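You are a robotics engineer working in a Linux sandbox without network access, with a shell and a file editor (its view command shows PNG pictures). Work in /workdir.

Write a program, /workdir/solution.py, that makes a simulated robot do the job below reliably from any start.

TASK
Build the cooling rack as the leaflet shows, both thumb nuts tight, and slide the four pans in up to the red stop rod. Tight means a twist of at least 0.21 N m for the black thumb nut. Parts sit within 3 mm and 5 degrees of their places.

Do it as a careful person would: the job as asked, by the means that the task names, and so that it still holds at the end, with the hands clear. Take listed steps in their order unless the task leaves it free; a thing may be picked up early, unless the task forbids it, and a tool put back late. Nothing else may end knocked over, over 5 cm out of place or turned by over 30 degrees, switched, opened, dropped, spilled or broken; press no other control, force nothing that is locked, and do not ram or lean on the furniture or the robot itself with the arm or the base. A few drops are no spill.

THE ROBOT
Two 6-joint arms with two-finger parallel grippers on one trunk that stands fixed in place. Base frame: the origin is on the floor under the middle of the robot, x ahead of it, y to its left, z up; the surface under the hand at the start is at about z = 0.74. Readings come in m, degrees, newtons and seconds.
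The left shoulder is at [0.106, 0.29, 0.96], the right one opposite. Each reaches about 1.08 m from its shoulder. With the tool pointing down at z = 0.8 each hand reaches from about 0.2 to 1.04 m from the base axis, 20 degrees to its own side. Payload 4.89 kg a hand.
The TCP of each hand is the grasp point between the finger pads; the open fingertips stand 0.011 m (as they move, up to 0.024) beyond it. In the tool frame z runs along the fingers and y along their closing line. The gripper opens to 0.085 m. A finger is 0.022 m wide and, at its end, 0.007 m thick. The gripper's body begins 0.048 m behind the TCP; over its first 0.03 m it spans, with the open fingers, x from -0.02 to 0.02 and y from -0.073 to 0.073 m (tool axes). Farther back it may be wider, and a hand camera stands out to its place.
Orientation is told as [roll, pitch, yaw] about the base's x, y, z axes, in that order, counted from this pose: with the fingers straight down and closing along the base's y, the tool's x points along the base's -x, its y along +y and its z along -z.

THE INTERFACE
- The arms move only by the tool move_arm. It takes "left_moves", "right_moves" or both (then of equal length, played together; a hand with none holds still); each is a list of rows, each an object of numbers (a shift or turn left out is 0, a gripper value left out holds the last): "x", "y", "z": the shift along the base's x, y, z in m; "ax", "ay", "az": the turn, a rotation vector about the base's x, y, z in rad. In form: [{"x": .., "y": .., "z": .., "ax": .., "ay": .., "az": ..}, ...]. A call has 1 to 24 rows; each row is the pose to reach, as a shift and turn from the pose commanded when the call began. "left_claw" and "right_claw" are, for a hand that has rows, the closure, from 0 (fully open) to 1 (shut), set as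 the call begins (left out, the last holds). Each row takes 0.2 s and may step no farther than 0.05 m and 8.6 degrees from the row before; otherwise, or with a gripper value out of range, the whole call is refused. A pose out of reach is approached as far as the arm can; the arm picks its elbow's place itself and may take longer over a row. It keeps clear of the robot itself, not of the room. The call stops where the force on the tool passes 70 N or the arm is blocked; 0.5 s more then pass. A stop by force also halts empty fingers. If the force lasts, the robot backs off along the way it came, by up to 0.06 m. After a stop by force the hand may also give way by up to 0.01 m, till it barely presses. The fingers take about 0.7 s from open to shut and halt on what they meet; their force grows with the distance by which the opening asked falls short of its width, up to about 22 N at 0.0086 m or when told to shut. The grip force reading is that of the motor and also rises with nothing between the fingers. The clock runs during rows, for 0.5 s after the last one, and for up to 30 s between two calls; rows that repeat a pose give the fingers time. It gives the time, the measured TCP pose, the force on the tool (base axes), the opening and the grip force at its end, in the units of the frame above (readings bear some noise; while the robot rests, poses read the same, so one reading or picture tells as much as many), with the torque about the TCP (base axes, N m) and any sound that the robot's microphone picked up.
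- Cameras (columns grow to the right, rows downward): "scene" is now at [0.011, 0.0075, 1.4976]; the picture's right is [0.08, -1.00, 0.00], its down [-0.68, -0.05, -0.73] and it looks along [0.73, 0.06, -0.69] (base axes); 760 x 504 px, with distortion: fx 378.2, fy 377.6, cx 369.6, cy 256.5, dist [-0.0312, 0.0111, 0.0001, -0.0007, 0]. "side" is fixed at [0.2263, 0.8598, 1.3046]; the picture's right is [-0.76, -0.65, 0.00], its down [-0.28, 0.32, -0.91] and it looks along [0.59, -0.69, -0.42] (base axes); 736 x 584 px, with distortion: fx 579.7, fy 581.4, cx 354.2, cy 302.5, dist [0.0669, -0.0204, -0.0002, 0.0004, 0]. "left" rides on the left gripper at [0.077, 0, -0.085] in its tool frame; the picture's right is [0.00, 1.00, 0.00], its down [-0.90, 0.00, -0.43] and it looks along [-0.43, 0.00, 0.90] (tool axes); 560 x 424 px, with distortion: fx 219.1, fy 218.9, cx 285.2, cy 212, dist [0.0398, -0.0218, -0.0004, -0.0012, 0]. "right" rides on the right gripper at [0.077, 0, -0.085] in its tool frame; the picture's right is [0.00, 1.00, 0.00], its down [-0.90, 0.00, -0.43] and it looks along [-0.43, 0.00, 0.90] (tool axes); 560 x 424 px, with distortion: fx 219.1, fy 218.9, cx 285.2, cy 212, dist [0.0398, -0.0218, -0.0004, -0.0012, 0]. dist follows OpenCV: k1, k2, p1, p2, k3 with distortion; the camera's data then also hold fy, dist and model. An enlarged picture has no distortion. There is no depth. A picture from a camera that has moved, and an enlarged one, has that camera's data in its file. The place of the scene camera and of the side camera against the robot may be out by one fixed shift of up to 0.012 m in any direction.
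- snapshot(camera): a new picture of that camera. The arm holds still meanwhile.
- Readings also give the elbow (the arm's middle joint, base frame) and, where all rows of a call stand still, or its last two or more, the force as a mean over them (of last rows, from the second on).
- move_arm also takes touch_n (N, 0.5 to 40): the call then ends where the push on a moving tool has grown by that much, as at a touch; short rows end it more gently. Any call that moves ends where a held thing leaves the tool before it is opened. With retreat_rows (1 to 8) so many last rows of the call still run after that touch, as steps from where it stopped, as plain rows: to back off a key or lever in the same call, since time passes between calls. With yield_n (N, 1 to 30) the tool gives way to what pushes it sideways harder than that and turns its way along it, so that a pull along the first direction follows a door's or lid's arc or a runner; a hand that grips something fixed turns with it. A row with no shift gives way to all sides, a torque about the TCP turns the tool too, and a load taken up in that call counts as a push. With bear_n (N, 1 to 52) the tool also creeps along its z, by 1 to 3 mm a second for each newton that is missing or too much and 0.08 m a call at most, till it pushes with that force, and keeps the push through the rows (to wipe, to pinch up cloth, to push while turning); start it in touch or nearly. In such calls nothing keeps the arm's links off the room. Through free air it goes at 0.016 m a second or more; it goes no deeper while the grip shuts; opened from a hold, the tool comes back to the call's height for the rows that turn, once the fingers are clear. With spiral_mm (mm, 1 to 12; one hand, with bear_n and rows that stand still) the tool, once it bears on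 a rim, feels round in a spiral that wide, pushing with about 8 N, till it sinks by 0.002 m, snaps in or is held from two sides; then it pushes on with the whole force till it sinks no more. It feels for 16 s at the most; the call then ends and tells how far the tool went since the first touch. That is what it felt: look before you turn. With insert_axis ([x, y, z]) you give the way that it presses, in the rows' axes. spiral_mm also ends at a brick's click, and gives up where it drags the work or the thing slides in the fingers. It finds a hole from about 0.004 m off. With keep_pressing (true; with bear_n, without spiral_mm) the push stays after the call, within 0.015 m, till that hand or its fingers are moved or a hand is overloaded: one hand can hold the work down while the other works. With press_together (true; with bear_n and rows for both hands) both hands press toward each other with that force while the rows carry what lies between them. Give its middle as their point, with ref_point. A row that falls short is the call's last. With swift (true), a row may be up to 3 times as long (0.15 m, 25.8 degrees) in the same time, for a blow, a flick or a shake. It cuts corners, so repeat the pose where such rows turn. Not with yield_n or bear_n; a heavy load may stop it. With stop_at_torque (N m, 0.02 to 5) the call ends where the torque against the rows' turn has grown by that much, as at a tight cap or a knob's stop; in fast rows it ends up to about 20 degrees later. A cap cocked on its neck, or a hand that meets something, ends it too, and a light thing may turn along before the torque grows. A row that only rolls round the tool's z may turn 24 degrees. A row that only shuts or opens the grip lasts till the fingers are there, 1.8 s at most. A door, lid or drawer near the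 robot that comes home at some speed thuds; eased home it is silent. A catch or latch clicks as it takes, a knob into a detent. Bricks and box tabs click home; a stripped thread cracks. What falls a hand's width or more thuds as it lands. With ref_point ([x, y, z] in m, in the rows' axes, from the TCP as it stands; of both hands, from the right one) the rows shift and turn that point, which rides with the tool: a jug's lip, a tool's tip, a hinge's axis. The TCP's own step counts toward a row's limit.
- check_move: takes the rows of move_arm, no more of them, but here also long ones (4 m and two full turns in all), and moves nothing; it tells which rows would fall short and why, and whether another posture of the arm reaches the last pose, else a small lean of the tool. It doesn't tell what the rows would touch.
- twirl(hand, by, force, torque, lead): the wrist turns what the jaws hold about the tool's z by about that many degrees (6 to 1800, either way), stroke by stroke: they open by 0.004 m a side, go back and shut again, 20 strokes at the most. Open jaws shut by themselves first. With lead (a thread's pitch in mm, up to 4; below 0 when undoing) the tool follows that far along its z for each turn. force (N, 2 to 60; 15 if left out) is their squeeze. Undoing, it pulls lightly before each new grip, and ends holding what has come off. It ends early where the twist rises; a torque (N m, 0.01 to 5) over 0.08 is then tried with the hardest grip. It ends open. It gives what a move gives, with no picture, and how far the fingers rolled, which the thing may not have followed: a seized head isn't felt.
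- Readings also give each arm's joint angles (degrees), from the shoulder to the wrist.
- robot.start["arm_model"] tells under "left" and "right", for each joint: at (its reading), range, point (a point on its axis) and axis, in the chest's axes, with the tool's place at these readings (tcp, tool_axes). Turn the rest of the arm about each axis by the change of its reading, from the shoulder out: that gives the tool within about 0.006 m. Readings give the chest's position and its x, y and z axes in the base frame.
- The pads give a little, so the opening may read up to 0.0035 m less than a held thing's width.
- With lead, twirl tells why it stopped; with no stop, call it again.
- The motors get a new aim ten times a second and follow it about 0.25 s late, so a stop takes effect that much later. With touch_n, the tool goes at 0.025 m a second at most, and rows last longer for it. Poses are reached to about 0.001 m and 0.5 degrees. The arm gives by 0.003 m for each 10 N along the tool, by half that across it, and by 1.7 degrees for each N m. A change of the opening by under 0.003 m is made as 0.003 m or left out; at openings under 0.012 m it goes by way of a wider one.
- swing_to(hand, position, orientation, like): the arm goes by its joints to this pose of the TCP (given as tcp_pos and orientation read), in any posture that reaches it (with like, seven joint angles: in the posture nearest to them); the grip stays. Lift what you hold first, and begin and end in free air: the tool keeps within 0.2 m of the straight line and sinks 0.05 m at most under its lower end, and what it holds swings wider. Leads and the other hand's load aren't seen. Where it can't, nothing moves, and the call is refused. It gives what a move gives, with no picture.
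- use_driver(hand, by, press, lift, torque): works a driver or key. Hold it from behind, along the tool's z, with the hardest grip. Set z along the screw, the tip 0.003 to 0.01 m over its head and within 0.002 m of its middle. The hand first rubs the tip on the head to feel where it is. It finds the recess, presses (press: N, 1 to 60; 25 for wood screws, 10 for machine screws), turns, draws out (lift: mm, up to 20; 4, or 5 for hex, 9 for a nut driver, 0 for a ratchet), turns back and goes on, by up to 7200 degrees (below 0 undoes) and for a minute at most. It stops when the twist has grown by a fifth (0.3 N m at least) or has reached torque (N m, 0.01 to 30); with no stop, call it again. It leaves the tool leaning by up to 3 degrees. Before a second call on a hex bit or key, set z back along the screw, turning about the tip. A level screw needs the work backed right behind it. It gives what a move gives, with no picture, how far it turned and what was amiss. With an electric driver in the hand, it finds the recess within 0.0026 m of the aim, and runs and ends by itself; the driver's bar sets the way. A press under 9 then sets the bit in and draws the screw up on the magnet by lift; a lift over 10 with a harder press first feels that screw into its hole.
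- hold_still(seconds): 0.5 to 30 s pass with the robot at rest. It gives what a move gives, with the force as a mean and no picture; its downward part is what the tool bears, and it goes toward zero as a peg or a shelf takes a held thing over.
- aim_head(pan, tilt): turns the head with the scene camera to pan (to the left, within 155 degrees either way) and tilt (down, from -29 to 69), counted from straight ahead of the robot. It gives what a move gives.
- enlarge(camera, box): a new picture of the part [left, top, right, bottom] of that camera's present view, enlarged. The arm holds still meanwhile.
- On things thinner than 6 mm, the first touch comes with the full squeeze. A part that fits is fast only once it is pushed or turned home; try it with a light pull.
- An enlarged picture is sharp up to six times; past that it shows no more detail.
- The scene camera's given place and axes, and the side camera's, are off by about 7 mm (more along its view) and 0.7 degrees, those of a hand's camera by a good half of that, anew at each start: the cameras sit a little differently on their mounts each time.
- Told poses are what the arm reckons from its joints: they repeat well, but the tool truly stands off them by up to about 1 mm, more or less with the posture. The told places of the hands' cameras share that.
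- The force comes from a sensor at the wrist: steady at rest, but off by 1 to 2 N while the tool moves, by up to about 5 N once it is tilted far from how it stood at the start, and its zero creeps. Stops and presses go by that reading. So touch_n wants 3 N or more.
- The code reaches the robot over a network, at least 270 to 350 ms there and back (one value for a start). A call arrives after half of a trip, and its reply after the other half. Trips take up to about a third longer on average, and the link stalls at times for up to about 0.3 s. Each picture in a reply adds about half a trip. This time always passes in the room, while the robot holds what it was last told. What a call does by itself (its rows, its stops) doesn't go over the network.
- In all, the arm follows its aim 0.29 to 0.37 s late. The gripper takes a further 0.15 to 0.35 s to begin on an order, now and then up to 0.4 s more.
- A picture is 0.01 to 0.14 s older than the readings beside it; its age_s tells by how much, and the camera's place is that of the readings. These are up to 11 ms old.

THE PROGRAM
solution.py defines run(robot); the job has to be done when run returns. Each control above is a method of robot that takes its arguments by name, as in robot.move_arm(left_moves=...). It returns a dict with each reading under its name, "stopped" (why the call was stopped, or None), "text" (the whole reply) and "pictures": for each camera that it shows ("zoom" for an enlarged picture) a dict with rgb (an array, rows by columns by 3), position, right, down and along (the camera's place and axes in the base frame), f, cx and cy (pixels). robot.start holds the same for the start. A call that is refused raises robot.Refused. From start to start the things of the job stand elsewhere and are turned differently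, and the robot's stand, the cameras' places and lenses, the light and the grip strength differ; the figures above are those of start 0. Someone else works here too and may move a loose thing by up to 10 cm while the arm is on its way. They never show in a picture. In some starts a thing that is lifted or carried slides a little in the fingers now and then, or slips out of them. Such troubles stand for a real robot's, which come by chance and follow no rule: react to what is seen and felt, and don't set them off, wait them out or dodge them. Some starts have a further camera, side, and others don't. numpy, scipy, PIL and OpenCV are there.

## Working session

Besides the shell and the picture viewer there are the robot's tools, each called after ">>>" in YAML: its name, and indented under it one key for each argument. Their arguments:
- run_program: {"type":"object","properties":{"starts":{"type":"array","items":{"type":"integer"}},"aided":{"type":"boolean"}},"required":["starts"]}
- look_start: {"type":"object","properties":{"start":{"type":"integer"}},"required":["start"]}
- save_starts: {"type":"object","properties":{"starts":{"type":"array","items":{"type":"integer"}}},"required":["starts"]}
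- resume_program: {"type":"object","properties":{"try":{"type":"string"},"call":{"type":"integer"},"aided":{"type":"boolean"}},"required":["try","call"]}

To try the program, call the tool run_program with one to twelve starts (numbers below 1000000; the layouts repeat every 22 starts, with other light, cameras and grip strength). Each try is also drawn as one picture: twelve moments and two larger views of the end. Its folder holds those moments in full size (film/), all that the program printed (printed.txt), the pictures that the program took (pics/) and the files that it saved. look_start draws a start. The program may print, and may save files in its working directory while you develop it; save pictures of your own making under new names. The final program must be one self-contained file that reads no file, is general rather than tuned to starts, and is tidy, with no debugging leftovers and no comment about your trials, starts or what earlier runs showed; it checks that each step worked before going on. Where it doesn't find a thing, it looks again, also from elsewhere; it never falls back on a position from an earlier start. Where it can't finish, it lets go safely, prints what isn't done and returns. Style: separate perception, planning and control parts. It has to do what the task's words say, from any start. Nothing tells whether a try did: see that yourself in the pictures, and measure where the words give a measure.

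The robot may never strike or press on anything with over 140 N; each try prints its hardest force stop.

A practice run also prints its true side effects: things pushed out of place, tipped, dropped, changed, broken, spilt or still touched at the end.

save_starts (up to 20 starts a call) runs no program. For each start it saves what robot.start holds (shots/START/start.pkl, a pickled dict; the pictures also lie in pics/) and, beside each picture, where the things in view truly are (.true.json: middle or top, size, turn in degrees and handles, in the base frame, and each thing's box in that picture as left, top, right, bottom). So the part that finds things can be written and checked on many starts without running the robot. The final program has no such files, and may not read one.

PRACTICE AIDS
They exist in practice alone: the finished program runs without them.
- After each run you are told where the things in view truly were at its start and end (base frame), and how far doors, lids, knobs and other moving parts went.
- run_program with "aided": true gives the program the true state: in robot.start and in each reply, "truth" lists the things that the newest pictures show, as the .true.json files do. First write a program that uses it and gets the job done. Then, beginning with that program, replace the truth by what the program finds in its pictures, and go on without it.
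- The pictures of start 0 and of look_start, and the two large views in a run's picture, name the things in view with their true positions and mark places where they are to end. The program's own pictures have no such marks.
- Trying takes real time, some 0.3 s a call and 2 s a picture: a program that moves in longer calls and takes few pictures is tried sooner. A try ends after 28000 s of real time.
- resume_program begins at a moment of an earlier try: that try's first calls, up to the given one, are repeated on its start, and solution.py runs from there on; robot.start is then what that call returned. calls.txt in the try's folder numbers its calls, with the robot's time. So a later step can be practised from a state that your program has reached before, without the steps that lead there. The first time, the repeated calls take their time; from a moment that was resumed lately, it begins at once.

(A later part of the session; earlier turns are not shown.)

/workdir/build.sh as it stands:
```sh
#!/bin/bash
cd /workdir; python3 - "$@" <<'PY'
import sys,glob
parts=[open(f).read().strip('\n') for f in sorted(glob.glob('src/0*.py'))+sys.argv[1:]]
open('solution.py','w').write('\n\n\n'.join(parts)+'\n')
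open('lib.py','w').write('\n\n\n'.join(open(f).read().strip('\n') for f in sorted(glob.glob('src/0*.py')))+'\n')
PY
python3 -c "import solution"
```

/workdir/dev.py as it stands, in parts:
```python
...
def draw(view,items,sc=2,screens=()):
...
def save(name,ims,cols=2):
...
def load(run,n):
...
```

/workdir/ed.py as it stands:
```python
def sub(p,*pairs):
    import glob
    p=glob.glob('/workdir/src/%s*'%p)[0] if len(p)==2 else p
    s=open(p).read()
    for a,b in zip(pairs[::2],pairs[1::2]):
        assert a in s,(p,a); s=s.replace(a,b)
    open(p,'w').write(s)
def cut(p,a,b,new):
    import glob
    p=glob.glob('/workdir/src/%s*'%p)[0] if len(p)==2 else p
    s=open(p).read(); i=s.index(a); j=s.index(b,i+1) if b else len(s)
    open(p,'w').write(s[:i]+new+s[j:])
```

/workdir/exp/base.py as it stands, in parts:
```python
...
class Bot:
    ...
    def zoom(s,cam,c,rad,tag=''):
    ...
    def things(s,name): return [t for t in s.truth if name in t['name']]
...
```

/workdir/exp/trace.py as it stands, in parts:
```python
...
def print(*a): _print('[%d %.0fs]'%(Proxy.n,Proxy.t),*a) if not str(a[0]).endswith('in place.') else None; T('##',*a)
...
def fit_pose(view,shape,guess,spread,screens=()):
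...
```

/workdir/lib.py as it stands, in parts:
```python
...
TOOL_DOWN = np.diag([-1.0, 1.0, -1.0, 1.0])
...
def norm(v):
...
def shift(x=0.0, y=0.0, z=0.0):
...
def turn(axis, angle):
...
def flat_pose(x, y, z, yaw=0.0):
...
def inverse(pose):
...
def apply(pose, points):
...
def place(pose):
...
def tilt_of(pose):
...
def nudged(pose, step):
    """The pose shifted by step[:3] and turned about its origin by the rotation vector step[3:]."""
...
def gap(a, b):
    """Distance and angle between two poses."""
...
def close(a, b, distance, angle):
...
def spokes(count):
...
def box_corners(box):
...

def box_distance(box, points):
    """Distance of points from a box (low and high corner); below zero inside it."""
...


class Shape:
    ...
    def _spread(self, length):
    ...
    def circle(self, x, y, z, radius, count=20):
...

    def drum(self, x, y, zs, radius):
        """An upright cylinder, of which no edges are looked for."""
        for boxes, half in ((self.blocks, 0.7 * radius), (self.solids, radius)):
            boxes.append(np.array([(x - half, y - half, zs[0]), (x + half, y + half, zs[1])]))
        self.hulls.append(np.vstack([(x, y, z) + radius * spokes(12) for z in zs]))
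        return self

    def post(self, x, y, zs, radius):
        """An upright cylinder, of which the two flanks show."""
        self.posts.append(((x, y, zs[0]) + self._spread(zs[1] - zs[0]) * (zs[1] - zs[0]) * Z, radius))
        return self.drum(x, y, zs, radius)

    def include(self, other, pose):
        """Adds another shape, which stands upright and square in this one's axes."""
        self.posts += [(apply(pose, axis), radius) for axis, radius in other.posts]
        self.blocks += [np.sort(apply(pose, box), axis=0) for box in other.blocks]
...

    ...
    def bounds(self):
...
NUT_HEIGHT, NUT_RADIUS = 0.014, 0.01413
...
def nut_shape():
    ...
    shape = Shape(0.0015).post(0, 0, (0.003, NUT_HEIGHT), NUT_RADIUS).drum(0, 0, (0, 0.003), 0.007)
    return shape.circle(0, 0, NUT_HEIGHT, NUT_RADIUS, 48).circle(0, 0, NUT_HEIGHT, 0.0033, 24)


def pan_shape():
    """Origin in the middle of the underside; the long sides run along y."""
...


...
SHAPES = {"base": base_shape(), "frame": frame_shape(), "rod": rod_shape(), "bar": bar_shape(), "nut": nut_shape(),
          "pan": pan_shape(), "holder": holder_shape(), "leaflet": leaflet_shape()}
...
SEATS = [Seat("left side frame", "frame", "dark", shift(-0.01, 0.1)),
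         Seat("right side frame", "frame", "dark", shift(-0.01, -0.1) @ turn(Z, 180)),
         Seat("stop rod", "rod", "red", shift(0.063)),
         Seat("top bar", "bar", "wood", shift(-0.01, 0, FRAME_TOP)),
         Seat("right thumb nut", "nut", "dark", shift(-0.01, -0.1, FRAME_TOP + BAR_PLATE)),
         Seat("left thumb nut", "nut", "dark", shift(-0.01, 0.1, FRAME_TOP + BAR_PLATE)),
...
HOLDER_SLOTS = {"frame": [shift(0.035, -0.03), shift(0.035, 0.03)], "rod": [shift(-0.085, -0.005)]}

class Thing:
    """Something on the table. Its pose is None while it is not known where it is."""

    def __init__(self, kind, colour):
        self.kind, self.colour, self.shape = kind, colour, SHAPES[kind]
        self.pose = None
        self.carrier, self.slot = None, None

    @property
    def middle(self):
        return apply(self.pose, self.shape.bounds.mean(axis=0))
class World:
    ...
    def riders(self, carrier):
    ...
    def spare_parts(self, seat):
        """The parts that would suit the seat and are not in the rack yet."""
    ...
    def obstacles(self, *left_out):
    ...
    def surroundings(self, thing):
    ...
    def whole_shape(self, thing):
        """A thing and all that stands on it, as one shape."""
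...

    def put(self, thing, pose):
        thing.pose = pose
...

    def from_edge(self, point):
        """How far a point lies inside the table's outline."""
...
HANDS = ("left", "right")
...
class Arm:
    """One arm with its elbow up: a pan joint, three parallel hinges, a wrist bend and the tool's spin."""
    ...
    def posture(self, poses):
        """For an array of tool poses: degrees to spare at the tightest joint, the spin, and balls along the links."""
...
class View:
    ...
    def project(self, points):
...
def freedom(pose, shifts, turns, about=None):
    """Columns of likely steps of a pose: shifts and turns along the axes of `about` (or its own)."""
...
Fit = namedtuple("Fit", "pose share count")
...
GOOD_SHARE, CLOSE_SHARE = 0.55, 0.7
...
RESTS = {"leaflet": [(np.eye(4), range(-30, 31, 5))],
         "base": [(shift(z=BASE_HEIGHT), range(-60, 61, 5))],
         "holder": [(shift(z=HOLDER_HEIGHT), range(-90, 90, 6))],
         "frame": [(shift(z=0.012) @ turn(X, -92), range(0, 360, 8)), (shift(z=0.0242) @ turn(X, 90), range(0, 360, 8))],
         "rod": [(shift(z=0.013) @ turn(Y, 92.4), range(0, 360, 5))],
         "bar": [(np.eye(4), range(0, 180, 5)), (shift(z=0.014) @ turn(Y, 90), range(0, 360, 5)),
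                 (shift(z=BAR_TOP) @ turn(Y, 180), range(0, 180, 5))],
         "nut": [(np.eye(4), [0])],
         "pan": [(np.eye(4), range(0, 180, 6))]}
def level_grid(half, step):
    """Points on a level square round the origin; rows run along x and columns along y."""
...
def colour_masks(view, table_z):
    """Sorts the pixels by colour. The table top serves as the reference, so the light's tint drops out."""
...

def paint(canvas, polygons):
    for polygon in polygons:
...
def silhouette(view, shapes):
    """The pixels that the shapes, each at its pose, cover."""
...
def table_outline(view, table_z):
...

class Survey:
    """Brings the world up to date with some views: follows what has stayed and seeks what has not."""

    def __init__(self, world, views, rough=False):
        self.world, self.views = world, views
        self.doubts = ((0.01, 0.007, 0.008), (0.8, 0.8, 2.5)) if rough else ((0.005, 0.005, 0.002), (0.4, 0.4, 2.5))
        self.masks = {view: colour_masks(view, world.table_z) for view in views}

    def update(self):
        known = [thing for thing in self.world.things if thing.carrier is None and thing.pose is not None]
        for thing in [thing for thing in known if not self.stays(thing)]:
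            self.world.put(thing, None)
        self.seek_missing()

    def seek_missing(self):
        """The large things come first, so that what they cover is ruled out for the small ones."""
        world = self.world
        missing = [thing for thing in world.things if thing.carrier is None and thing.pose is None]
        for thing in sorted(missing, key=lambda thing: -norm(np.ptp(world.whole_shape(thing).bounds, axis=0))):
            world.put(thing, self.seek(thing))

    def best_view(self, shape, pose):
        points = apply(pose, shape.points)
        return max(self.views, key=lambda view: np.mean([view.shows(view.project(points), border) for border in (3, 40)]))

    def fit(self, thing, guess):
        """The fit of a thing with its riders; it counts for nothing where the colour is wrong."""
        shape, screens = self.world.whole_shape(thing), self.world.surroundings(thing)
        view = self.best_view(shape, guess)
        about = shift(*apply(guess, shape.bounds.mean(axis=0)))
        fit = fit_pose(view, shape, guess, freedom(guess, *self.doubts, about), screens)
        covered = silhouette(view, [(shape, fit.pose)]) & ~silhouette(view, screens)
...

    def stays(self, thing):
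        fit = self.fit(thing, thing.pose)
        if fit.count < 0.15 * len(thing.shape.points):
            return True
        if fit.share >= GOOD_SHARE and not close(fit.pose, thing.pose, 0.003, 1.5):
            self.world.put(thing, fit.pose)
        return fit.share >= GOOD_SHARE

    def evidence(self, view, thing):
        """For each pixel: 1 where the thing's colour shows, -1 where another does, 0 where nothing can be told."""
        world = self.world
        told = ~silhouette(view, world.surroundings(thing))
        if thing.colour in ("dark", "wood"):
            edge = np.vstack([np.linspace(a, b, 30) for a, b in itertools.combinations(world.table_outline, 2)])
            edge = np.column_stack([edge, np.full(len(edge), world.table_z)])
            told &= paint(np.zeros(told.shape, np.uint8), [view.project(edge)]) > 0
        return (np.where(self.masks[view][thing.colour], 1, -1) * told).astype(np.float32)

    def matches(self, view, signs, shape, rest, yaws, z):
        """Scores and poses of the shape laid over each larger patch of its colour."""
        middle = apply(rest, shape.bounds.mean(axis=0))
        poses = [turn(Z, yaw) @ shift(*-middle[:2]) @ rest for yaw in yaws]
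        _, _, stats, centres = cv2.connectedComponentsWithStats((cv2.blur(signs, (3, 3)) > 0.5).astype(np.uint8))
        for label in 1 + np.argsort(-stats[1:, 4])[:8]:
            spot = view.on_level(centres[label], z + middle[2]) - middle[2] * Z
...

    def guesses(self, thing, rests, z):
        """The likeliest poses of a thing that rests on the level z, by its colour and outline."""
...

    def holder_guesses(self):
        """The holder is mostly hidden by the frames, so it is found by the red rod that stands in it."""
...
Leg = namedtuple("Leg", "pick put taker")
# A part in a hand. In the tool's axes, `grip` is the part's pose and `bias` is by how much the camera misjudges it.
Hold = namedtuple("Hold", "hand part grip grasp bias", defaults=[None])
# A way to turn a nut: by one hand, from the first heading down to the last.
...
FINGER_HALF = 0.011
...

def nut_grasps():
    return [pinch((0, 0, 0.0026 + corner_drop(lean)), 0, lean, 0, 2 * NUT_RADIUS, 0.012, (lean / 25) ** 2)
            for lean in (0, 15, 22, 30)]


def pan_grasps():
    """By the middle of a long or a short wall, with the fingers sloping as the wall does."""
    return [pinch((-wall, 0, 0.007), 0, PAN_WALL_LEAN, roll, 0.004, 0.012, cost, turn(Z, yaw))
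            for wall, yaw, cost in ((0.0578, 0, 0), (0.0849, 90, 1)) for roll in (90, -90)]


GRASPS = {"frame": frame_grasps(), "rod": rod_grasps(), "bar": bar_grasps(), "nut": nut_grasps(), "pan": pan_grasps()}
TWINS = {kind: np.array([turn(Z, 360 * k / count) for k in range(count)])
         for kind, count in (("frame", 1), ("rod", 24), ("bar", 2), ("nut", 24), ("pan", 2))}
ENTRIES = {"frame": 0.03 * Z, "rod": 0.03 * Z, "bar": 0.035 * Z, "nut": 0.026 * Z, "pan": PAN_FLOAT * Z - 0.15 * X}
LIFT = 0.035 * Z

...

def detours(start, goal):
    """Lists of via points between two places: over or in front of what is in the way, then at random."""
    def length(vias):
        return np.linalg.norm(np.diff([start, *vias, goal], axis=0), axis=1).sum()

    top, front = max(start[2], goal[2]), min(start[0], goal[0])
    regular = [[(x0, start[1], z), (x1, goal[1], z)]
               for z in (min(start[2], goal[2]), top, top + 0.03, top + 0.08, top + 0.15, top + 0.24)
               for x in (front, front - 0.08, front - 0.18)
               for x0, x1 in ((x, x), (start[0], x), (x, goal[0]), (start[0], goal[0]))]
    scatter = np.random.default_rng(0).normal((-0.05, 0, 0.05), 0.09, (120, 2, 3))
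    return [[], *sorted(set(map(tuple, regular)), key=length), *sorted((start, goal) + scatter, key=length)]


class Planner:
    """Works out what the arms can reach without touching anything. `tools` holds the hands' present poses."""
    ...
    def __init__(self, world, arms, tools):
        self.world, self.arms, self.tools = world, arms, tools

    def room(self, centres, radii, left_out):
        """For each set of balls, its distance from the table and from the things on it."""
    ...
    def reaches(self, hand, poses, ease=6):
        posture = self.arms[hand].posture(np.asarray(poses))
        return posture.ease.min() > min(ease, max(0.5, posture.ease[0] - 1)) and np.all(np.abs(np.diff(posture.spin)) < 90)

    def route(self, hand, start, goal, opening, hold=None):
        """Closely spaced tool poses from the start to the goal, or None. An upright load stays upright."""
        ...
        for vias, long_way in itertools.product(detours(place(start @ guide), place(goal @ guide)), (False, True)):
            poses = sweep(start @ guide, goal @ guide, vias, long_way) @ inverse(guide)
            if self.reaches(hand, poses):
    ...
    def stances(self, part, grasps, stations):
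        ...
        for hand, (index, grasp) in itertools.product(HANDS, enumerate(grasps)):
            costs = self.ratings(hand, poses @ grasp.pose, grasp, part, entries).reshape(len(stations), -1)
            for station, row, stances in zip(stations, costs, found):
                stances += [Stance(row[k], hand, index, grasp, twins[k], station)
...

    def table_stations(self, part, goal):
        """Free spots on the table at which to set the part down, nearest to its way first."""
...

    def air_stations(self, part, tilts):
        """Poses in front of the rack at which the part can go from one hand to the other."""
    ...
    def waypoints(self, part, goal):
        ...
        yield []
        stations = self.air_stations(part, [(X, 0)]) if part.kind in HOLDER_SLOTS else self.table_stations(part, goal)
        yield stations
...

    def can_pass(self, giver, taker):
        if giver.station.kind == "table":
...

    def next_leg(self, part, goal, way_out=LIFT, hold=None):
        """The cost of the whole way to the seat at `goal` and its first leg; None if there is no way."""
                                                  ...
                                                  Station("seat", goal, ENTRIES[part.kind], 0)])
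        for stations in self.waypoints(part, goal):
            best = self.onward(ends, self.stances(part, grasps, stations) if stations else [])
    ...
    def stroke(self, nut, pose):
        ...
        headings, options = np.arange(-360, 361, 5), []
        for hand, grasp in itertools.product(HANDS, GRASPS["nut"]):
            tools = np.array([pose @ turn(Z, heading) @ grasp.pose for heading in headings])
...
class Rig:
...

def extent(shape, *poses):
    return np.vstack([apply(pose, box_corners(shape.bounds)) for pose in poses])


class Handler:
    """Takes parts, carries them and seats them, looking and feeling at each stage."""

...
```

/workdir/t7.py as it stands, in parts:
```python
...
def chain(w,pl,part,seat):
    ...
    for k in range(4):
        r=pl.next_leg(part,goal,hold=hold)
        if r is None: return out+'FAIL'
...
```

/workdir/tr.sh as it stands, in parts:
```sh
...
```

```bash
cd /workdir; python3 - <<'E'
import glob,re
import numpy as np
for run in sorted(glob.glob('runs/01[45]_*')):
    out=[]
    for l in open(run+'/trace.txt'):
        m=re.search(r"^\[(\d+).*regard \('(\w+)', 'toolframe', array\(\[([^\]]*)",l)
        if m:
            v=np.array([float(x) for x in m[3].split(',')])
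            if np.abs(v[:3]).max()>1.8 or np.abs(v[3:]).max()>1.5: out.append('%s:%s%s'%(m[1],m[2],v.tolist()))
    n=sum('lower_in' in l for l in open(run+'/trace.txt'))
    print(run[5:],*out[:5])
E
./tr.sh 015_start2 186 191 '\] (mv|loc|reg|next|mis)' 150; python3 - <<'E'
from dev import *
ims=[]
for run,n in (('015_start11',134),('015_start11',141),('015_start4',381)):
    v,w,s=load(run,n); ims.append(draw(v,[],1))
v,w,s=load('015_start8',214); ims.append(draw(v,[],1))
save('pics/a.png',ims,2)
E
```

```text
014_start0
014_start1 41:frame[1.3, -0.1, 3.1, 0.3, 3.3, 0.2] 113:bar[4.6, 0.0, 7.3, 0.1, -0.4, 0.3] 378:pan[0.1, -0.1, 5.0, -0.4, -0.1, 0.1]
014_start2 84:rod[0.1, -0.3, 2.7, -0.0, 0.3, -0.0]
015_start10 43:frame[-0.6, -0.1, 1.9, 0.3, 0.3, 0.2]
015_start11 111:bar[1.3, 0.1, 3.4, -0.1, 1.6, 0.0] 137:nut[-13.0, 0.0, -1.4, 0.0, 36.0, -0.0] 141:nut[-5.2, -0.0, 3.8, -0.1, 37.8, 0.2] 390:nut[1.5, 0.1, -3.2, -0.0, 0.9, 0.1]
015_start2
015_start3
015_start4 105:bar[1.5, 0.1, 2.9, 0.0, 0.4, 0.0]
015_start5
015_start6 104:bar[1.9, 0.0, 2.1, 0.1, 0.2, 0.0]
015_start7 41:frame[7.0, 0.1, 10.0, 0.1, -0.2, 0.2] 70:frame[1.3, 0.1, 2.5, 0.4, 2.7, -0.2]
015_start8 68:frame[1.1, 0.1, 2.5, 0.2, 2.3, -0.1] 88:rod[2.1, 0.1, 3.0, 0.1, 0.8, -0.1]
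015_start9
[186 405s] mv r 1 [0.8614 -0.0998 0.979] [0.0 -0.1 117.7] F [0.0 -1.8 0.6] M [-0.22 0.05 0.14] w 0.0259 26.0
[187 406s] mv r 1 [0.8612 -0.0998 0.979] [0.0 -0.1 115.1] F [-0.4 -0.4 0.3] M [-0.05 -0.01 0.34] w 0.0259 26.0
[188 407s] mv r 1 [0.8616 -0.0999 0.9791] [0.1 -0.1 112.0] F [-2.5 -1.0 0.1] M [0.0 0.1 0.37] w 0.0259 26.1
[189 409s] mv r 1 [0.8622 -0.1 0.9787] [-0.1 -0.1 111.2] F [-0.1 -0.1 0.6] M [0.02 -0.01 -0.01] w 0.04 0.0
[190 411s] mv r 6 [0.8609 -0.0994 1.0388] [-0.2 -0.1 111.2] F [0.0 0.3 -0.1] M [-0.01 0.0 -0.01] w 0.04 0.0
[191 411s] misfit (nut ([-0.2 0.5 -0.2 -0.3 -0.1 0.1])) 1.00/86 1.00/86 0.74/722
```

View /workdir/pics/a.png

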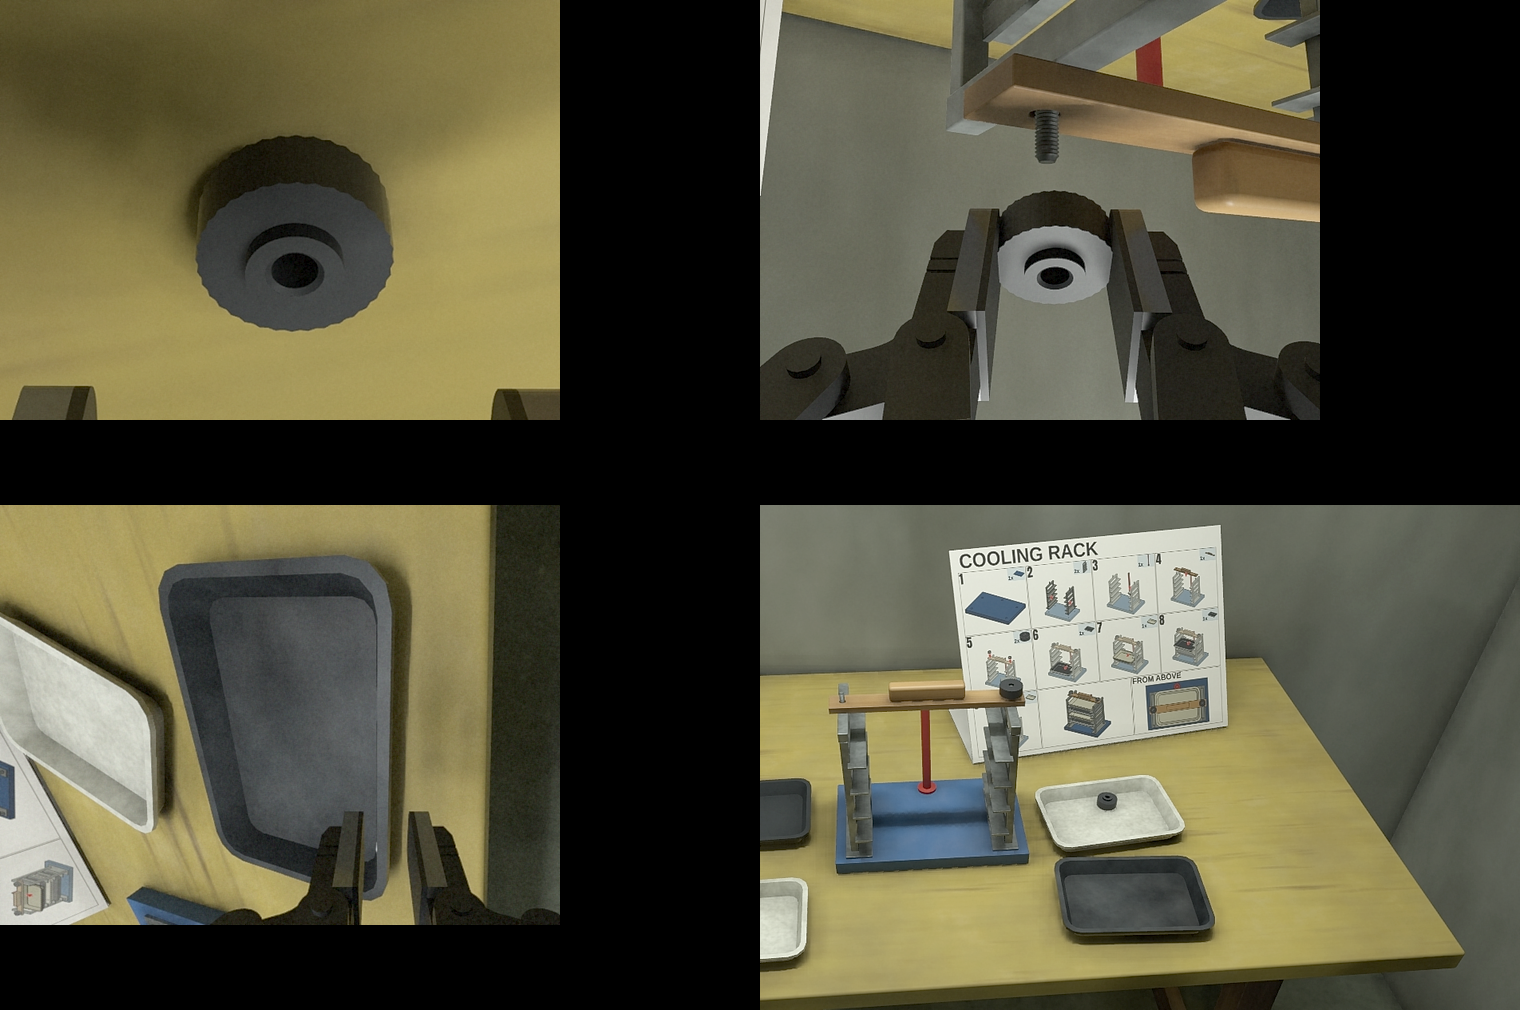

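```bash
cd /workdir
grep survey runs/015_start4/trace.txt | grep -E "^\[(379|386)" | cut -c1-150; cat > t11.py <<'E'
from dev import *
def planner(run,n):
    v,w,s=load(run,n); st=pickle.load(open(glob.glob(f'runs/{run}')[0]+'/v/start.pkl','rb'))
    return Planner(w,{h:Arm(h,st) for h in HANDS},s['tools']),v,w,s
if __name__=='__main__':
    P,v,w,s=planner('015_start2',191); t=s['tools']['right']; a=P.arms['right']; print(a.limits)
    print(a.posture(t[None])[:2],a.posture(PARKED['right'][None])[:2],P.clearance('right',t[None],.04))
    for lw in (0,1):
        poses=sweep(t@TOOL_DOWN,PARKED['right']@TOOL_DOWN,[],lw)@TOOL_DOWN; p=a.posture(poses); print(p.ease[::6],p.spin[::6],P.clearance('right',poses,.04)[::6]*1000)
E
python3 t11.py
```

```text
[379 848s] survey le[1131 -383  867] ba[870 -99 749] ho[888 381 748] pa[ 703 -400  749] pa[ 908 -413  749] 0.99/131 0.85/1693 0.97/184 0.92/385 0.92/3
[386 862s] survey le[1131 -383  867] ba[870 -99 749] ho[888 381 748] pa[ 681 -475  748] pa[ 908 -413  749] 0.86/1693 0.98/184 0.32/373 0.92/385 0.88/3
[[-170.  170.]
 [ -95.  112.]
 [   0.    0.]
 [   2.  164.]
 [ -66.  273.]
 [-170.  170.]
 [-175.  175.]]
(array([-2.]), array([-98.43])) (array([52.2]), array([-61.18])) [0.04]
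[-2.   36.8  52.76 64.74 74.52 79.23 72.2  66.26 61.34 57.4  54.47 52.53 51.63 51.75] [-98.43 -93.04 -88.   -83.34 -79.13 -75.41 -72.24 -69.63 -67.58 -66.05 -64.92 -64.01 -63.09 -61.92] [ 42.71  44.21  85.24 132.85 187.28 242.34 247.03 255.72 252.85 249.98 247.11 244.24 217.89 167.88]
[-2.   36.33 34.72 13.26 -1.39 20.95 43.81 67.19 62.21 58.17 55.08 52.95 51.78 51.6 ] [ -98.43 -119.19 -140.28 -161.74  176.39  154.05  131.19  107.8    83.87   59.44   34.6     9.5   -15.66  -40.64] [ 42.71  42.42  73.17 116.85 164.2  222.19 244.68 256.2  253.4  250.59 247.79 244.99 235.23 184.87]
```

```bash
cd /workdir
python3 - <<'E'
from ed import sub,cut
cut('01','    def drum(self','    def include','''    def drum(self, x, y, zs, radius):
        """An upright cylinder, of which no edges are looked for."""
        angles = np.radians((10, 27, 45, 63, 80) if radius > 0.01 else (45,))
        for dx, dy in 0.99 * radius * np.column_stack([np.cos(angles), np.sin(angles)]):
            self.blocks.append(np.array([(x - dx, y - dy, zs[0]), (x + dx, y + dy, zs[1])]))
        self.solids.append(np.array([(x - radius, y - radius, zs[0]), (x + radius, y + radius, zs[1])]))
        self.hulls.append(np.vstack([(x, y, z) + radius * spokes(12) for z in zs]))
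        return self

    def post(self, x, y, zs, radius):
        """An upright cylinder, of which the two flanks show."""
        self.posts.append(((x, y, zs[0]) + self._spread(zs[1] - zs[0]) * (zs[1] - zs[0]) * Z, radius))
        return self.drum(x, y, zs, radius)

''')
cut('01','    return shape.circle(0, 0, NUT_HEIGHT, NUT_RADIUS','def pan_shape','''    for z, radius, count in ((NUT_HEIGHT, NUT_RADIUS, 48), (NUT_HEIGHT, 0.0033, 24),
                             (0.003, NUT_RADIUS, 48), (0, 0.007, 32), (0, 0.0033, 24)):
        shape.circle(0, 0, z, radius, count)
    return shape


''')
sub('04','''         "nut": [(np.eye(4), [0])],''','''         "nut": [(np.eye(4), [0]), (shift(z=NUT_HEIGHT) @ turn(Y, 180), [0]),
                 (shift(z=NUT_RADIUS) @ turn(Y, 90), range(0, 360, 20))],''')
cut('05','def nut_grasps','def pan_grasps','''def nut_grasps():
    """Across the rim and as deep as the table allows, whichever way up the nut lies."""
    def by_corner(lean, roll, cost, rest):
        corner = (-0.005 + 0.002 * (lean > 30) if lean else -FINGER_HALF, 0, 0.002)
        tip = apply(shift(*corner) @ turn(Y, -lean), FINGER_HALF * X)
        return pinch(tip, 0, lean, roll, 2 * NUT_RADIUS, 0.012, cost, inverse(rest))

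    upright, upturned, on_edge = (rest for rest, _ in RESTS["nut"])
    steep = [(45, 0), (45, 180)]
    return ([by_corner(lean, roll, (lean / 25) ** 2, upright) for lean, roll in [(0, 0), (15, 0), (22, 0), (30, 0), *steep]]
            + [by_corner(lean, roll, 1, upturned) for lean, roll in [(0, 0), (25, 0), *steep]]
            + [pinch((0.0085, 0, 0.004), 0, 0, roll, width, 0.012, 1, inverse(on_edge))
               for roll, width in ((0, 2 * NUT_RADIUS), (180, 2 * NUT_RADIUS), (90, NUT_HEIGHT), (-90, NUT_HEIGHT))])


''')
sub('05','TWINS = {','''TURNING_GRASPS = [pinch((0, 0, 0.0026 + corner_drop(lean)), 0, lean, 0, 2 * NUT_RADIUS, 0.012, (lean / 25) ** 2)
                  for lean in (0, 15, 22, 30)]
TWINS = {''','itertools.product(HANDS, GRASPS["nut"])','itertools.product(HANDS, TURNING_GRASPS)',
'''        return posture.ease.min() > min(ease, max(0.5, posture.ease[0] - 1)) and np.all(np.abs(np.diff(posture.spin)) < 90)''',
'''        least = min(ease, posture.ease[0] - 1)
        return posture.ease[-1] > ease and posture.ease.min() > least and np.all(np.abs(np.diff(posture.spin)) < 90)''')
cut('05','def detours','class Planner','''def detours(start, goal):
    """Lists of via points between two places: straight, over or in front of what is in the way, or rising late."""
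    top, front = max(start[2], goal[2]), min(start[0], goal[0])
    over = {((x0, start[1], z), (x1, goal[1], z))
            for z in (min(start[2], goal[2]), top, top + 0.03, top + 0.08, top + 0.15, top + 0.24)
            for x in (front, front - 0.08, front - 0.18)
            for x0, x1 in ((x, x), (start[0], x), (x, goal[0]), (start[0], goal[0]))}
    late = {((x0, start[1], z), (x, y, z), (x, y, goal[2]))
            for radius in (0, 0.07, 0.12, 0.17) for x, y, _ in goal + radius * spokes(8)[2:7]
            for x0 in (start[0], x) for z in (start[2], start[2] + 0.015) if z < goal[2] - 0.03}
    return [(), *sorted(over | late)]


''')
cut('05','    def route(self','            poses = sweep(start @ guide','''    def burden(self, corners, loaded):
        """The length of a way; with a load, it counts for more the higher it runs, and much more off the table."""
        points = np.vstack([np.linspace(a, b, 4) for a, b in zip(corners, corners[1:])])
        inside = np.array([self.world.from_edge(point) for point in points])
        risks = loaded * (10 * (points[:, 2] - self.world.table_z) + 60 * np.clip(0.09 - inside, 0, 0.15))
        return float(np.linalg.norm(np.diff(points, axis=0), axis=1) @ (1 + (risks[1:] + risks[:-1]) / 2))

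    def route(self, hand, start, goal, opening, hold=None):
        """Closely spaced tool poses from the start to the goal, or None. An upright load stays upright."""
        if not self.reaches(hand, [goal]):
            return None
        upright = hold and max(tilt_of(start @ hold.grip), tilt_of(goal @ hold.grip)) < 45
        guide = hold.grip if upright else TOOL_DOWN
        at_ends = self.clearance(hand, np.array([start, goal]), opening, hold) - 0.002
        first, last = place(start @ guide), place(goal @ guide)
        scattered = (first, last) + np.random.default_rng(0).normal((-0.05, 0, 0.05), 0.09, (120, 2, 3))
        ways = [vias for group in (detours(first, last), scattered)
                for vias in sorted(group, key=lambda vias: self.burden([first, *vias, last], hold is not None))]
        for vias, long_way in itertools.product(ways, (False, True)):
''')
cut('05','    def table_stations','    def air_stations','''    def table_stations(self, part, goal, rests):
        """Free spots on the table at which to set the part down in each of the rests, near to its way."""
        world, front, found = self.world, self.world.table_outline[:, 0].min(), []
        corners = box_corners(part.shape.bounds)
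        for rest, yaws in rests:
            centred = shift(*-apply(rest, corners.mean(axis=0))[:2]) @ rest
            yaws = range(0, max(yaws) + 1, 45)
            step = 0.03 if len(yaws) <= 4 else 0.06
            poses = [flat_pose(x, y, world.table_z, yaw) @ centred for yaw in yaws
                     for x in np.arange(front + 0.085, front + 0.3, step) for y in np.arange(-0.54, 0.55, step)]
            stations = [Station("table", pose, LIFT, 6 + 3 * gap(part.pose, pose)[0] + 2.5 * gap(pose, goal)[0])
                        for pose in self.clear_poses(part, poses) if min(map(world.from_edge, apply(pose, corners))) > 0.005]
            found += sorted(stations, key=lambda station: station.cost)[:min(150, 40 * len(yaws))]
        return found

''')
cut('05','        stations = self.air_stations(part, [(X, 0)]) if','    def can_pass','''        rests = RESTS[part.kind]
        if tilt_of(part.pose) < 30:
            yield self.air_stations(part, [(X, 0)]) if part.kind in HOLDER_SLOTS else self.table_stations(part, goal, rests[:1])
        tilts = [(X, 0), *itertools.product((X, Y), (45, -45, 90, -90, 135))]
        yield self.table_stations(part, goal, rests) + self.air_stations(part, [] if part.kind == "nut" else tilts)

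''')
E
./build.sh exp/trace.py; rm -f trace.txt; cat > t12.py <<'E'
from t11 import *
import sys,os
# offline: can fallen parts be planned?
kind=sys.argv[1]; rng=np.random.default_rng(int(sys.argv[3]) if len(sys.argv)>3 else 0)
def state_for(run,k):
    ns=sorted(int(os.path.basename(f)[1:-4]) for f in glob.glob(f'runs/{run}/v/s[0-9]*.pkl'))
    for n in ns:
        if len(pickle.load(open(f'runs/{run}/v/s{n}.pkl','rb'))['done'])==k:
            return next(m for m in range(n+1,n+9) if os.path.exists(f'runs/{run}/v/{m}.pkl'))
for trial in range(int(sys.argv[2])):
    run='015_start%d'%rng.choice([3,4,5,6,7,9,10]); k=int(rng.choice([i for i,s in enumerate(SEATS) if s.kind==kind])); seat=SEATS[k]
    P,v,w,s=planner(run,state_for(run,k)); part=w.spare_parts(seat)[0]; goal=w.base.pose@seat.pose; part.carrier=None; p0=part.middle
    while True:
        ri=rng.integers(len(RESTS[kind])); rest=RESTS[kind][ri][0]; a=rng.random(); spot=p0*(1-a)+a*place(goal)+rng.normal(0,.06,3)-(0.03,0,0)
        pose=flat_pose(*spot[:2],w.table_z,rng.random()*360)@shift(*-apply(rest,part.shape.bounds.mean(axis=0))[:2])@rest
        ok=[z for z in (0,.002,.0202,.0222) if P.room(apply(shift(z=z)@pose,part.shape.skin)[None],np.zeros(len(part.shape.skin)),[part])[1][0]>0]
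        if ok and w.from_edge(spot)>.03: part.pose=shift(z=ok[0])@pose; break
    out=[run[4:],seat.name[:5],ri,((part.middle-place(w.base.pose))*1000).astype(int)]; t=time.time(); hold=None
    for leg in range(5):
        plan=P.next_leg(part,goal,LIFT,hold)
        if plan is None: out.append('FAIL'); break
        pick,put,taker=plan[1]; out.append('%s%d>%s'%(put.hand[0],put.index,put.station.kind))
        if put.station.kind=='seat': break
        part.pose=put.station.pose@put.twin; hold=None
        if put.station.kind=='air': part.pose=put.station.pose@taker.twin; hold=Hold(taker.hand,part,inverse(taker.grasp.pose),taker.grasp)
    print(*out,'%.0fs'%(time.time()-t),flush=True)
E
(timeout 500 python3 t12.py nut 14 > /tmp/a.txt 2>&1 &) ; timeout 500 python3 t12.py frame 10; cat /tmp/a.txt
```

```text
start9 right 1 [-37 415  20] l13>air r14>air l14>air r14>seat 5s
start4 right 0 [ -8 329  14] l12>air r14>seat 1s
start4 right 1 [ -95 -125   18] r11>air l14>seat 1s
start5 right 0 [ 65 411  16] l8>air r14>seat 2s
start9 right 0 [-118  357   16] l12>air r14>seat 2s
start10 right 0 [ -2 373  16] l8>air r14>seat 1s
start9 right 0 [-111  -23   14] r10>air l14>air r14>seat 3s
start10 left  0 [ 87 201  16] l12>air r14>seat 1s
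start6 right 1 [ 73 430  20] l7>table l11>air r14>seat 2s
start6 right 0 [-117  -83   16] l6>air r14>seat 1s
start9 left  1 [ -88 -460  -13] r8>table r3>seat 3s
start4 left  2 [ -88 -229   14] r4>seat 0s
start6 right 2 [-214 -447   -5] l5>seat 0s
start9 right 0 [ -59 -338  -13] r1>seat 0s
start6 left  2 [ -80 -148   -5] r12>table l3>seat 5s
start10 left  2 [-109 -190   14] r9>table r3>seat 4s
start6 right 2 [ -76 -323   -5] r12>table r3>seat 4s
start7 right 0 [  25 -170    7] r1>seat 0s
start9 left  0 [ -54 -239  -11] r2>seat 0s
start3 left  0 [-193 -133  -11] l1>seat 0s
start10 left  0 [-184  -87  -13] l1>seat 0s
start3 right 2 [ -99 -322   -5] r3>seat 0s
start9 left  2 [ -9 140  -5] FAIL 4s
start10 right 0 [-87 -91   9] r3>seat 0s
```

```bash
cd /workdir; (timeout 500 python3 t12.py rod 12 > /tmp/a.txt 2>&1 &) ; timeout 500 python3 t12.py bar 10; timeout 200 python3 t12.py pan 6; cat /tmp/a.txt
```

```text
start9 top b 1 [ -95 -375   -4] r7>seat 0s
start6 top b 1 [ -99 -187   14] r8>seat 0s
start5 top b 2 [-235 -418   -4] r6>air l16>seat 1s
start3 top b 0 [-136 -249   14] l1>seat 0s
start7 top b 2 [ -37 -218   -4] r6>air l16>seat 1s
start7 top b 1 [ 9 44 14] FAIL 1s
start6 top b 2 [ -67 -291   14] r15>air l16>seat 1s
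start7 top b 0 [  -3 -246   14] r1>seat 0s
start9 top b 0 [-186 -207   14] r2>seat 0s
start10 top b 2 [  45 -279   -4] r6>air l16>seat 1s
start9 upper 0 [-109  251  -10] l0>seat 0s
start3 upper 0 [-136  237  -10] r0>seat 0s
start9 upper 0 [-109  228  -10] l0>seat 0s
start3 lower 0 [-234 -244  -10] l1>seat 0s
start10 lower 0 [  88 -216   10] r0>seat 1s
start9 upper 0 [-133  232  -10] r0>seat 0s
```

```bash
sleep 100; cat /tmp/a.txt; free -m | head -2; pgrep -a python | head
```

```text
start9 stop  0 [-74 359  -8] l7>air r9>seat 11s
start7 stop  0 [-179  410  -10] l3>seat 0s
start6 stop  0 [-85 394  11] l1>seat 0s
start10 stop  0 [ 63 142   9] l3>seat 0s
start9 stop  0 [-83 301   9] l3>seat 0s
start7 stop  0 [-68 428  11] l3>seat 0s
start3 stop  0 [-28 325  11] l3>seat 0s
start3 stop  0 [-114  357   11] l3>seat 0s
start10 stop  0 [ 80 236  -8] l7>air r9>seat 3s
start5 stop  0 [ 34 224  -8] r3>seat 0s
start3 stop  0 [-94 131   9] r3>seat 0s
start5 stop  0 [ 39 162 -10] l7>air r9>seat 4s
               total        used        free      shared  buff/cache   available
Mem:            3984         355        3513          13         344        3628
```

```bash
cd /workdir && python3 - <<'E'
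from ed import sub,cut
# ---------- world ----------
cut('01','class Thing:','    @property\n    def middle','''class Thing:
    """Something on the table. Its pose is None while it is not known; `hints` are then poses worth a look."""

    def __init__(self, kind, colour):
        self.kind, self.colour, self.shape = kind, colour, SHAPES[kind]
        self.pose, self.seen, self.hints = None, False, []
        self.carrier, self.slot = None, None

''')
cut('01','    def put(self, thing','    def from_edge','''    def put(self, thing, pose, seen=True):
        thing.pose, thing.seen = pose, seen and pose is not None
        for part in self.riders(thing):
            self.put(part, None if pose is None else pose @ part.slot, seen)

    def lose(self, part, *hints):
        part.carrier, part.hints = None, list(hints)
        self.put(part, None)

    def ground(self, points, left_out):
        """The height of the table, or of the low things on it, under each point."""
        heights = np.full(len(points), self.table_z)
        for shape, pose in self.obstacles(left_out):
            flat = apply(inverse(pose), points)[:, :2]
            for low, high in shape.solids:
                if tilt_of(pose) < 10 and pose[2, 3] + high[2] < self.table_z + 0.035:
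                    over = np.all((flat > low[:2]) & (flat < high[:2]), axis=1)
                    heights[over] = np.maximum(heights[over], pose[2, 3] + high[2])
        return heights

''')
# ---------- finding ----------
sub('04','def paint(canvas','''def changes(view, earlier):
    """The pixels in which a view differs from an earlier one of the same spot."""
    now, then = (np.log(cv2.GaussianBlur(each.rgb, (0, 0), 1.3) + 12) for each in (view, earlier))
    change = np.abs(now - then - np.median(now - then, axis=(0, 1))).max(axis=2)
    changed = (change > max(0.08, 6 * np.median(change))).astype(np.uint8)
    return cv2.morphologyEx(changed, cv2.MORPH_CLOSE, cv2.getStructuringElement(cv2.MORPH_ELLIPSE, (13, 13))) > 0


def paint(canvas''')
cut('04','class Survey:','    def best_view','''class Survey:
    """Brings the world up to date with some views: follows what has stayed and seeks what has not.

    `earlier` are the same views from a time when nothing was missing; `zoom` takes a closer view of some points.
    """

    def __init__(self, world, views, rough=False, earlier=(), zoom=None):
        self.world, self.views, self.earlier, self.zoom = world, views, dict(zip(views, earlier)), zoom
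        self.doubts = ((0.01, 0.007, 0.008), (0.8, 0.8, 2.5)) if rough else ((0.005, 0.005, 0.002), (0.4, 0.4, 2.5))
        self.masks = {view: colour_masks(view, world.table_z) for view in views}

    def update(self):
        """A thing that shows neither where it was nor elsewhere may be covered, so it keeps its place, unseen."""
        world = self.world
        known = [thing for thing in world.things if thing.carrier is None and thing.pose is not None]
        gone = {thing: thing.pose for thing in known if not self.stays(thing)}
        for thing in gone:
            world.put(thing, None)
        for thing, pose in gone.items():
            found = self.seek(thing)
            world.put(thing, pose if found is None else found, seen=found is not None)
        self.seek_missing()

    def seek_missing(self):
        """The large things come first, so that what they cover is ruled out for the small ones."""
        world = self.world
        missing = [thing for thing in world.things if thing.carrier is None and thing.pose is None]
        for thing in sorted(missing, key=lambda thing: -norm(np.ptp(world.whole_shape(thing).bounds, axis=0))):
            world.put(thing, self.seek(thing))

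''')
cut('04','    def stays(self','    def matches','''    def stays(self, thing):
        fit = self.fit(thing, thing.pose)
        if fit.count < 0.15 * len(thing.shape.points):
            return True
        if fit.share >= GOOD_SHARE:
            self.world.put(thing, thing.pose if close(fit.pose, thing.pose, 0.003, 1.5) else fit.pose)
        return fit.share >= GOOD_SHARE

    def evidence(self, view, thing):
        """For each pixel: 1 where the thing's colour shows, -1 where another does, 0 where nothing can be told."""
        world, coloured = self.world, self.masks[view][thing.colour]
        covered = silhouette(view, world.surroundings(thing))
        others = [] if thing.colour == "red" else world.obstacles(thing, *world.riders(thing), world.base)
        doubtful = silhouette(view, others)
        if thing.colour in ("dark", "wood"):
            edge = np.vstack([np.linspace(a, b, 30) for a, b in itertools.combinations(world.table_outline, 2)])
            edge = np.column_stack([edge, np.full(len(edge), world.table_z)])
            beyond = paint(np.zeros(covered.shape, np.uint8), [view.project(edge)]) == 0
            covered, doubtful = covered | beyond, doubtful | beyond
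        if view in self.earlier:
            doubtful &= ~changes(view, self.earlier[view])
        return (coloured & ~doubtful).astype(np.float32) - (~coloured & ~covered)

''')
cut('04','    def guesses(self, thing','    def holder_guesses','''    def guesses(self, thing, rests, z, count=6):
        """The likeliest poses of a thing that rests on the level z, by its colour and outline."""
        found, best = [], []
        for view in self.views:
            signs = self.evidence(view, thing)
            for rest, yaws in rests:
                found += self.matches(view, signs, thing.shape, rest, yaws, z)
        found.sort(key=lambda match: -match[0])
        for pose in [pose for score, pose in found if score > max(0.25, found[0][0] - 0.5)]:
            if len(best) < count and not any(close(pose, other, 0.02, 13) for other in best):
                best.append(pose)
        return best

    def seek(self, thing):
        """Where the thing is, or None."""
        if self.zoom and thing in self.world.parts:
            return self.seek_fallen(thing)
        if thing is self.world.holder and self.world.riders(thing):
            guesses = self.holder_guesses()
        else:
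            guesses = self.guesses(thing, RESTS[thing.kind][:1], self.world.table_z)
        fits = [self.fit(thing, guess) for guess in guesses]
        fits = [fit for fit in fits if fit.share >= GOOD_SHARE and fit.count >= 0.15 * len(thing.shape.points)]
        return max(fits, key=lambda fit: fit.share).pose if fits else None

    def seek_fallen(self, part):
        """Takes a close look at each likely spot for a part that may lie any way up and on top of other things."""
        middle = part.shape.bounds.mean(axis=0)
        guesses = self.guesses(part, RESTS[part.kind], self.world.table_z, 70)
        groups = [[hint] for hint in part.hints]
        while guesses and len(groups) < 5:
            away = [norm(apply(guess, middle) - apply(guesses[0], middle)) > 0.05 for guess in guesses]
            groups.append([guess for guess, far in zip(guesses, away) if not far][:20])
            guesses = list(itertools.compress(guesses, away))
        best = Fit(None, 0.62, 0)
        for group in groups:
            if best.share < 0.8:
                fit = self.fit_fallen(self.zoom(extent(part.shape, *group)), part, group)
                best = fit if fit.share > best.share and fit.count >= 0.2 * len(part.shape.points) else best
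        return best.pose

    def fit_fallen(self, view, part, guesses):
        def fitted(pose, shifts, turns):
            about = shift(*apply(pose, part.shape.bounds.mean(axis=0)))
            return fit_pose(view, part.shape, pose, freedom(pose, shifts, turns, about), self.world.obstacles(part))

        def merit(fit):
            return fit.share * fit.count / (fit.count + 0.1 * len(part.shape.points))

        propped = [self.propped(part, guess, place(view.pose)) for guess in guesses]
        guesses = guesses + [pose for pose, guess in zip(propped, guesses) if not close(pose, guess, 0.003, 2)]
        fits = sorted((fitted(guess, (0.005, 0.005, 0.001), (0.5, 0.5, 5)) for guess in guesses), key=merit)
        best = fits[-1]
        for fit in fits[-8:] if best.share < 0.92 else []:
            for tilt in (9, 5, 2):
                fit = max(fit, fitted(fit.pose, (0.004, 0.004, 0.003), (tilt, tilt, tilt)), key=merit)
            best = fit if merit(fit) > max(merit(best), merit(fits[-1]) + 0.05) else best
        return best

    def propped(self, part, pose, eye):
        """How a part that seems to lie on the table at the pose would lie on the low things that are there."""
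        middle = apply(pose, part.shape.bounds.mean(axis=0))
        offsets, slopes = apply(pose, part.shape.skin) - middle, level_grid(0.4, 0.02).reshape(-1, 3)
        for rise in np.arange(0, 0.04, 0.002):
            spot = middle + rise * (eye - middle) / (eye - middle)[2]
            sunk = self.world.ground(spot + offsets, part) - (spot + offsets)[:, 2]
            lifts = (sunk - slopes @ offsets.T).max(axis=1)
            if lifts.min() < 0.001:
                tilt = nudged(shift(*spot), np.concatenate([np.zeros(3), np.cross(slopes[lifts.argmin()], Z)]))
                return tilt @ shift(*-middle) @ pose
        return pose

''')
sub('01','def box_distance','''def extent(shape, *poses):
    """The corners of a shape's bounds at each of the poses."""
    return np.vstack([apply(pose, box_corners(shape.bounds)) for pose in poses])


def box_distance''')
cut('07','def extent(','class Handler','')
# ---------- planning ----------
sub('05','''        self.world, self.arms, self.tools = world, arms, tools
''','''        self.world, self.arms, self.tools = world, arms, tools
        self.failed_grips = []
''','''            costs = self.ratings(hand, poses @ grasp.pose, grasp, part, entries).reshape(len(stations), -1)
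''','''            costs = np.concatenate([self.ratings(hand, poses[k:k + 500] @ grasp.pose, grasp, part, entries[k:k + 500])
                                    for k in range(0, len(poses), 500)]).reshape(len(stations), -1)
''')
cut('05','    def next_leg','        for stations in self.waypoints','''    def way_out(self, part):
        """The shift that frees a part: upward, or to the front where it is under something."""
        skin, ways = apply(part.pose, part.shape.skin), np.array([LIFT, ENTRIES["pan"]])
        _, rooms = self.room(skin + ways[:, None], np.zeros(len(skin)), [part])
        return ways[np.argmax(rooms > 0.002)]

    def resting_places(self, hold):
        """Poses at which the held part could be left, the best first: where it was taken, then on the table."""
        part = hold.part
        stations = [Station("table", hold.origin, LIFT, 0), *self.table_stations(part, part.pose, RESTS[part.kind])]
        groups = self.stances(part, [hold.grasp._replace(pose=inverse(hold.grip))], stations)
        stances = [stance for group in groups for stance in group if stance.hand == hold.hand]
        return [stance.station.pose @ stance.twin
                for stance in sorted(stances, key=lambda stance: stance.cost + stance.station.cost)]

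    def next_leg(self, part, goal, hold=None):
        """The cost of the whole way to the seat at `goal` and its first leg; None if there is no way."""
        grasps = GRASPS[part.kind] + ([hold.grasp._replace(pose=inverse(hold.grip))] if hold else [])
        picks, ends = self.stances(part, grasps, [Station("start", part.pose, self.way_out(part), 0),
                                                  Station("seat", goal, ENTRIES[part.kind], 0)])
        picks = [pick._replace(cost=pick.cost + 3 * sum(close(stance_tool(pick), tool, 0.015, 20) for tool in self.failed_grips))
                 for pick in picks]
''')
sub('05','''# A part in a hand. In the tool's axes, `grip` is the part's pose and `bias` is by how much the camera misjudges it.
Hold = namedtuple("Hold", "hand part grip grasp bias", defaults=[None])''','''# A part in a hand, taken from the pose `origin`. In the tool's axes, `grip` is the part's pose and `bias` is by
# how much the hand's camera misjudges it.
Hold = namedtuple("Hold", "hand part grip grasp origin bias", defaults=[None, None])''')
sub('/workdir/t12.py','part,goal,LIFT,hold','part,goal,hold')
E
sed -n 1,140p src/07*.py | grep -n "" | sed -n '14,62p'
```

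```text
14:
15:    def __init__(self, world, rig, planner):
16:        self.world, self.rig, self.planner = world, rig, planner
17:        self.hold = None
18:
19:    # ---- moving ----
20:
21:    def load(self, hand):
22:        return self.hold if self.hold and self.hold.hand == hand else None
23:
24:    def move(self, hand, poses, pace, opening=None, **options):
25:        """Moves through the poses, minding the load; tells whether the hand arrived."""
26:        arrived = self.rig.move(hand, poses, pace, opening, **options)
27:        hold = self.load(hand)
28:        if hold and self.rig.width(hand) < 0.45 * hold.grasp.width:
29:            self.hold = hold.part.pose = None
30:            raise Setback(f"the {hold.part.kind} slipped out of the fingers")
31:        if hold:
32:            hold.part.pose = self.rig.tools[hand] @ hold.grip
33:        return arrived
34:
35:    def travel(self, hand, goal, opening=None):
36:        hold, start = self.load(hand), self.rig.tools[hand]
37:        route = self.planner.route(hand, start, goal, max(self.rig.width(hand), opening or 0), hold)
38:        if route is None:
39:            raise Setback(f"the {hand} hand has no clear way")
40:        if not self.move(hand, route[1:], CARRY if hold else TRAVEL, opening):
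41:            raise Setback(f"the {hand} hand was stopped on its way")
42:
43:    def can_travel(self, hand, goal):
44:        return self.planner.route(hand, self.rig.tools[hand], goal, self.rig.width(hand)) is not None and (
45:            self.planner.clearance(hand, goal[None], self.rig.width(hand))[0] > 2 * self.planner.MARGIN)
46:
47:    def park(self, hand):
48:        if not close(self.rig.tools[hand], PARKED[hand], 0.02, 10):
49:            self.travel(hand, PARKED[hand])
50:
51:    def let_go(self, hand, opening):
52:        if self.load(hand):
53:            self.hold = None
54:        self.rig.grip(hand, opening)
55:        self.move(hand, [backed(self.rig.tools[hand])], NEAR)
56:
57:    # ---- looking ----
58:
59:    def locate(self, hand, part, guess):
60:        """Where a part that is not in this hand stands, by the hand's camera; None if it is not near the guess."""
61:        view = self.rig.look(hand, extent(part.shape, guess))
62:        about = shift(*apply(guess, part.shape.bounds.mean(axis=0)))
```

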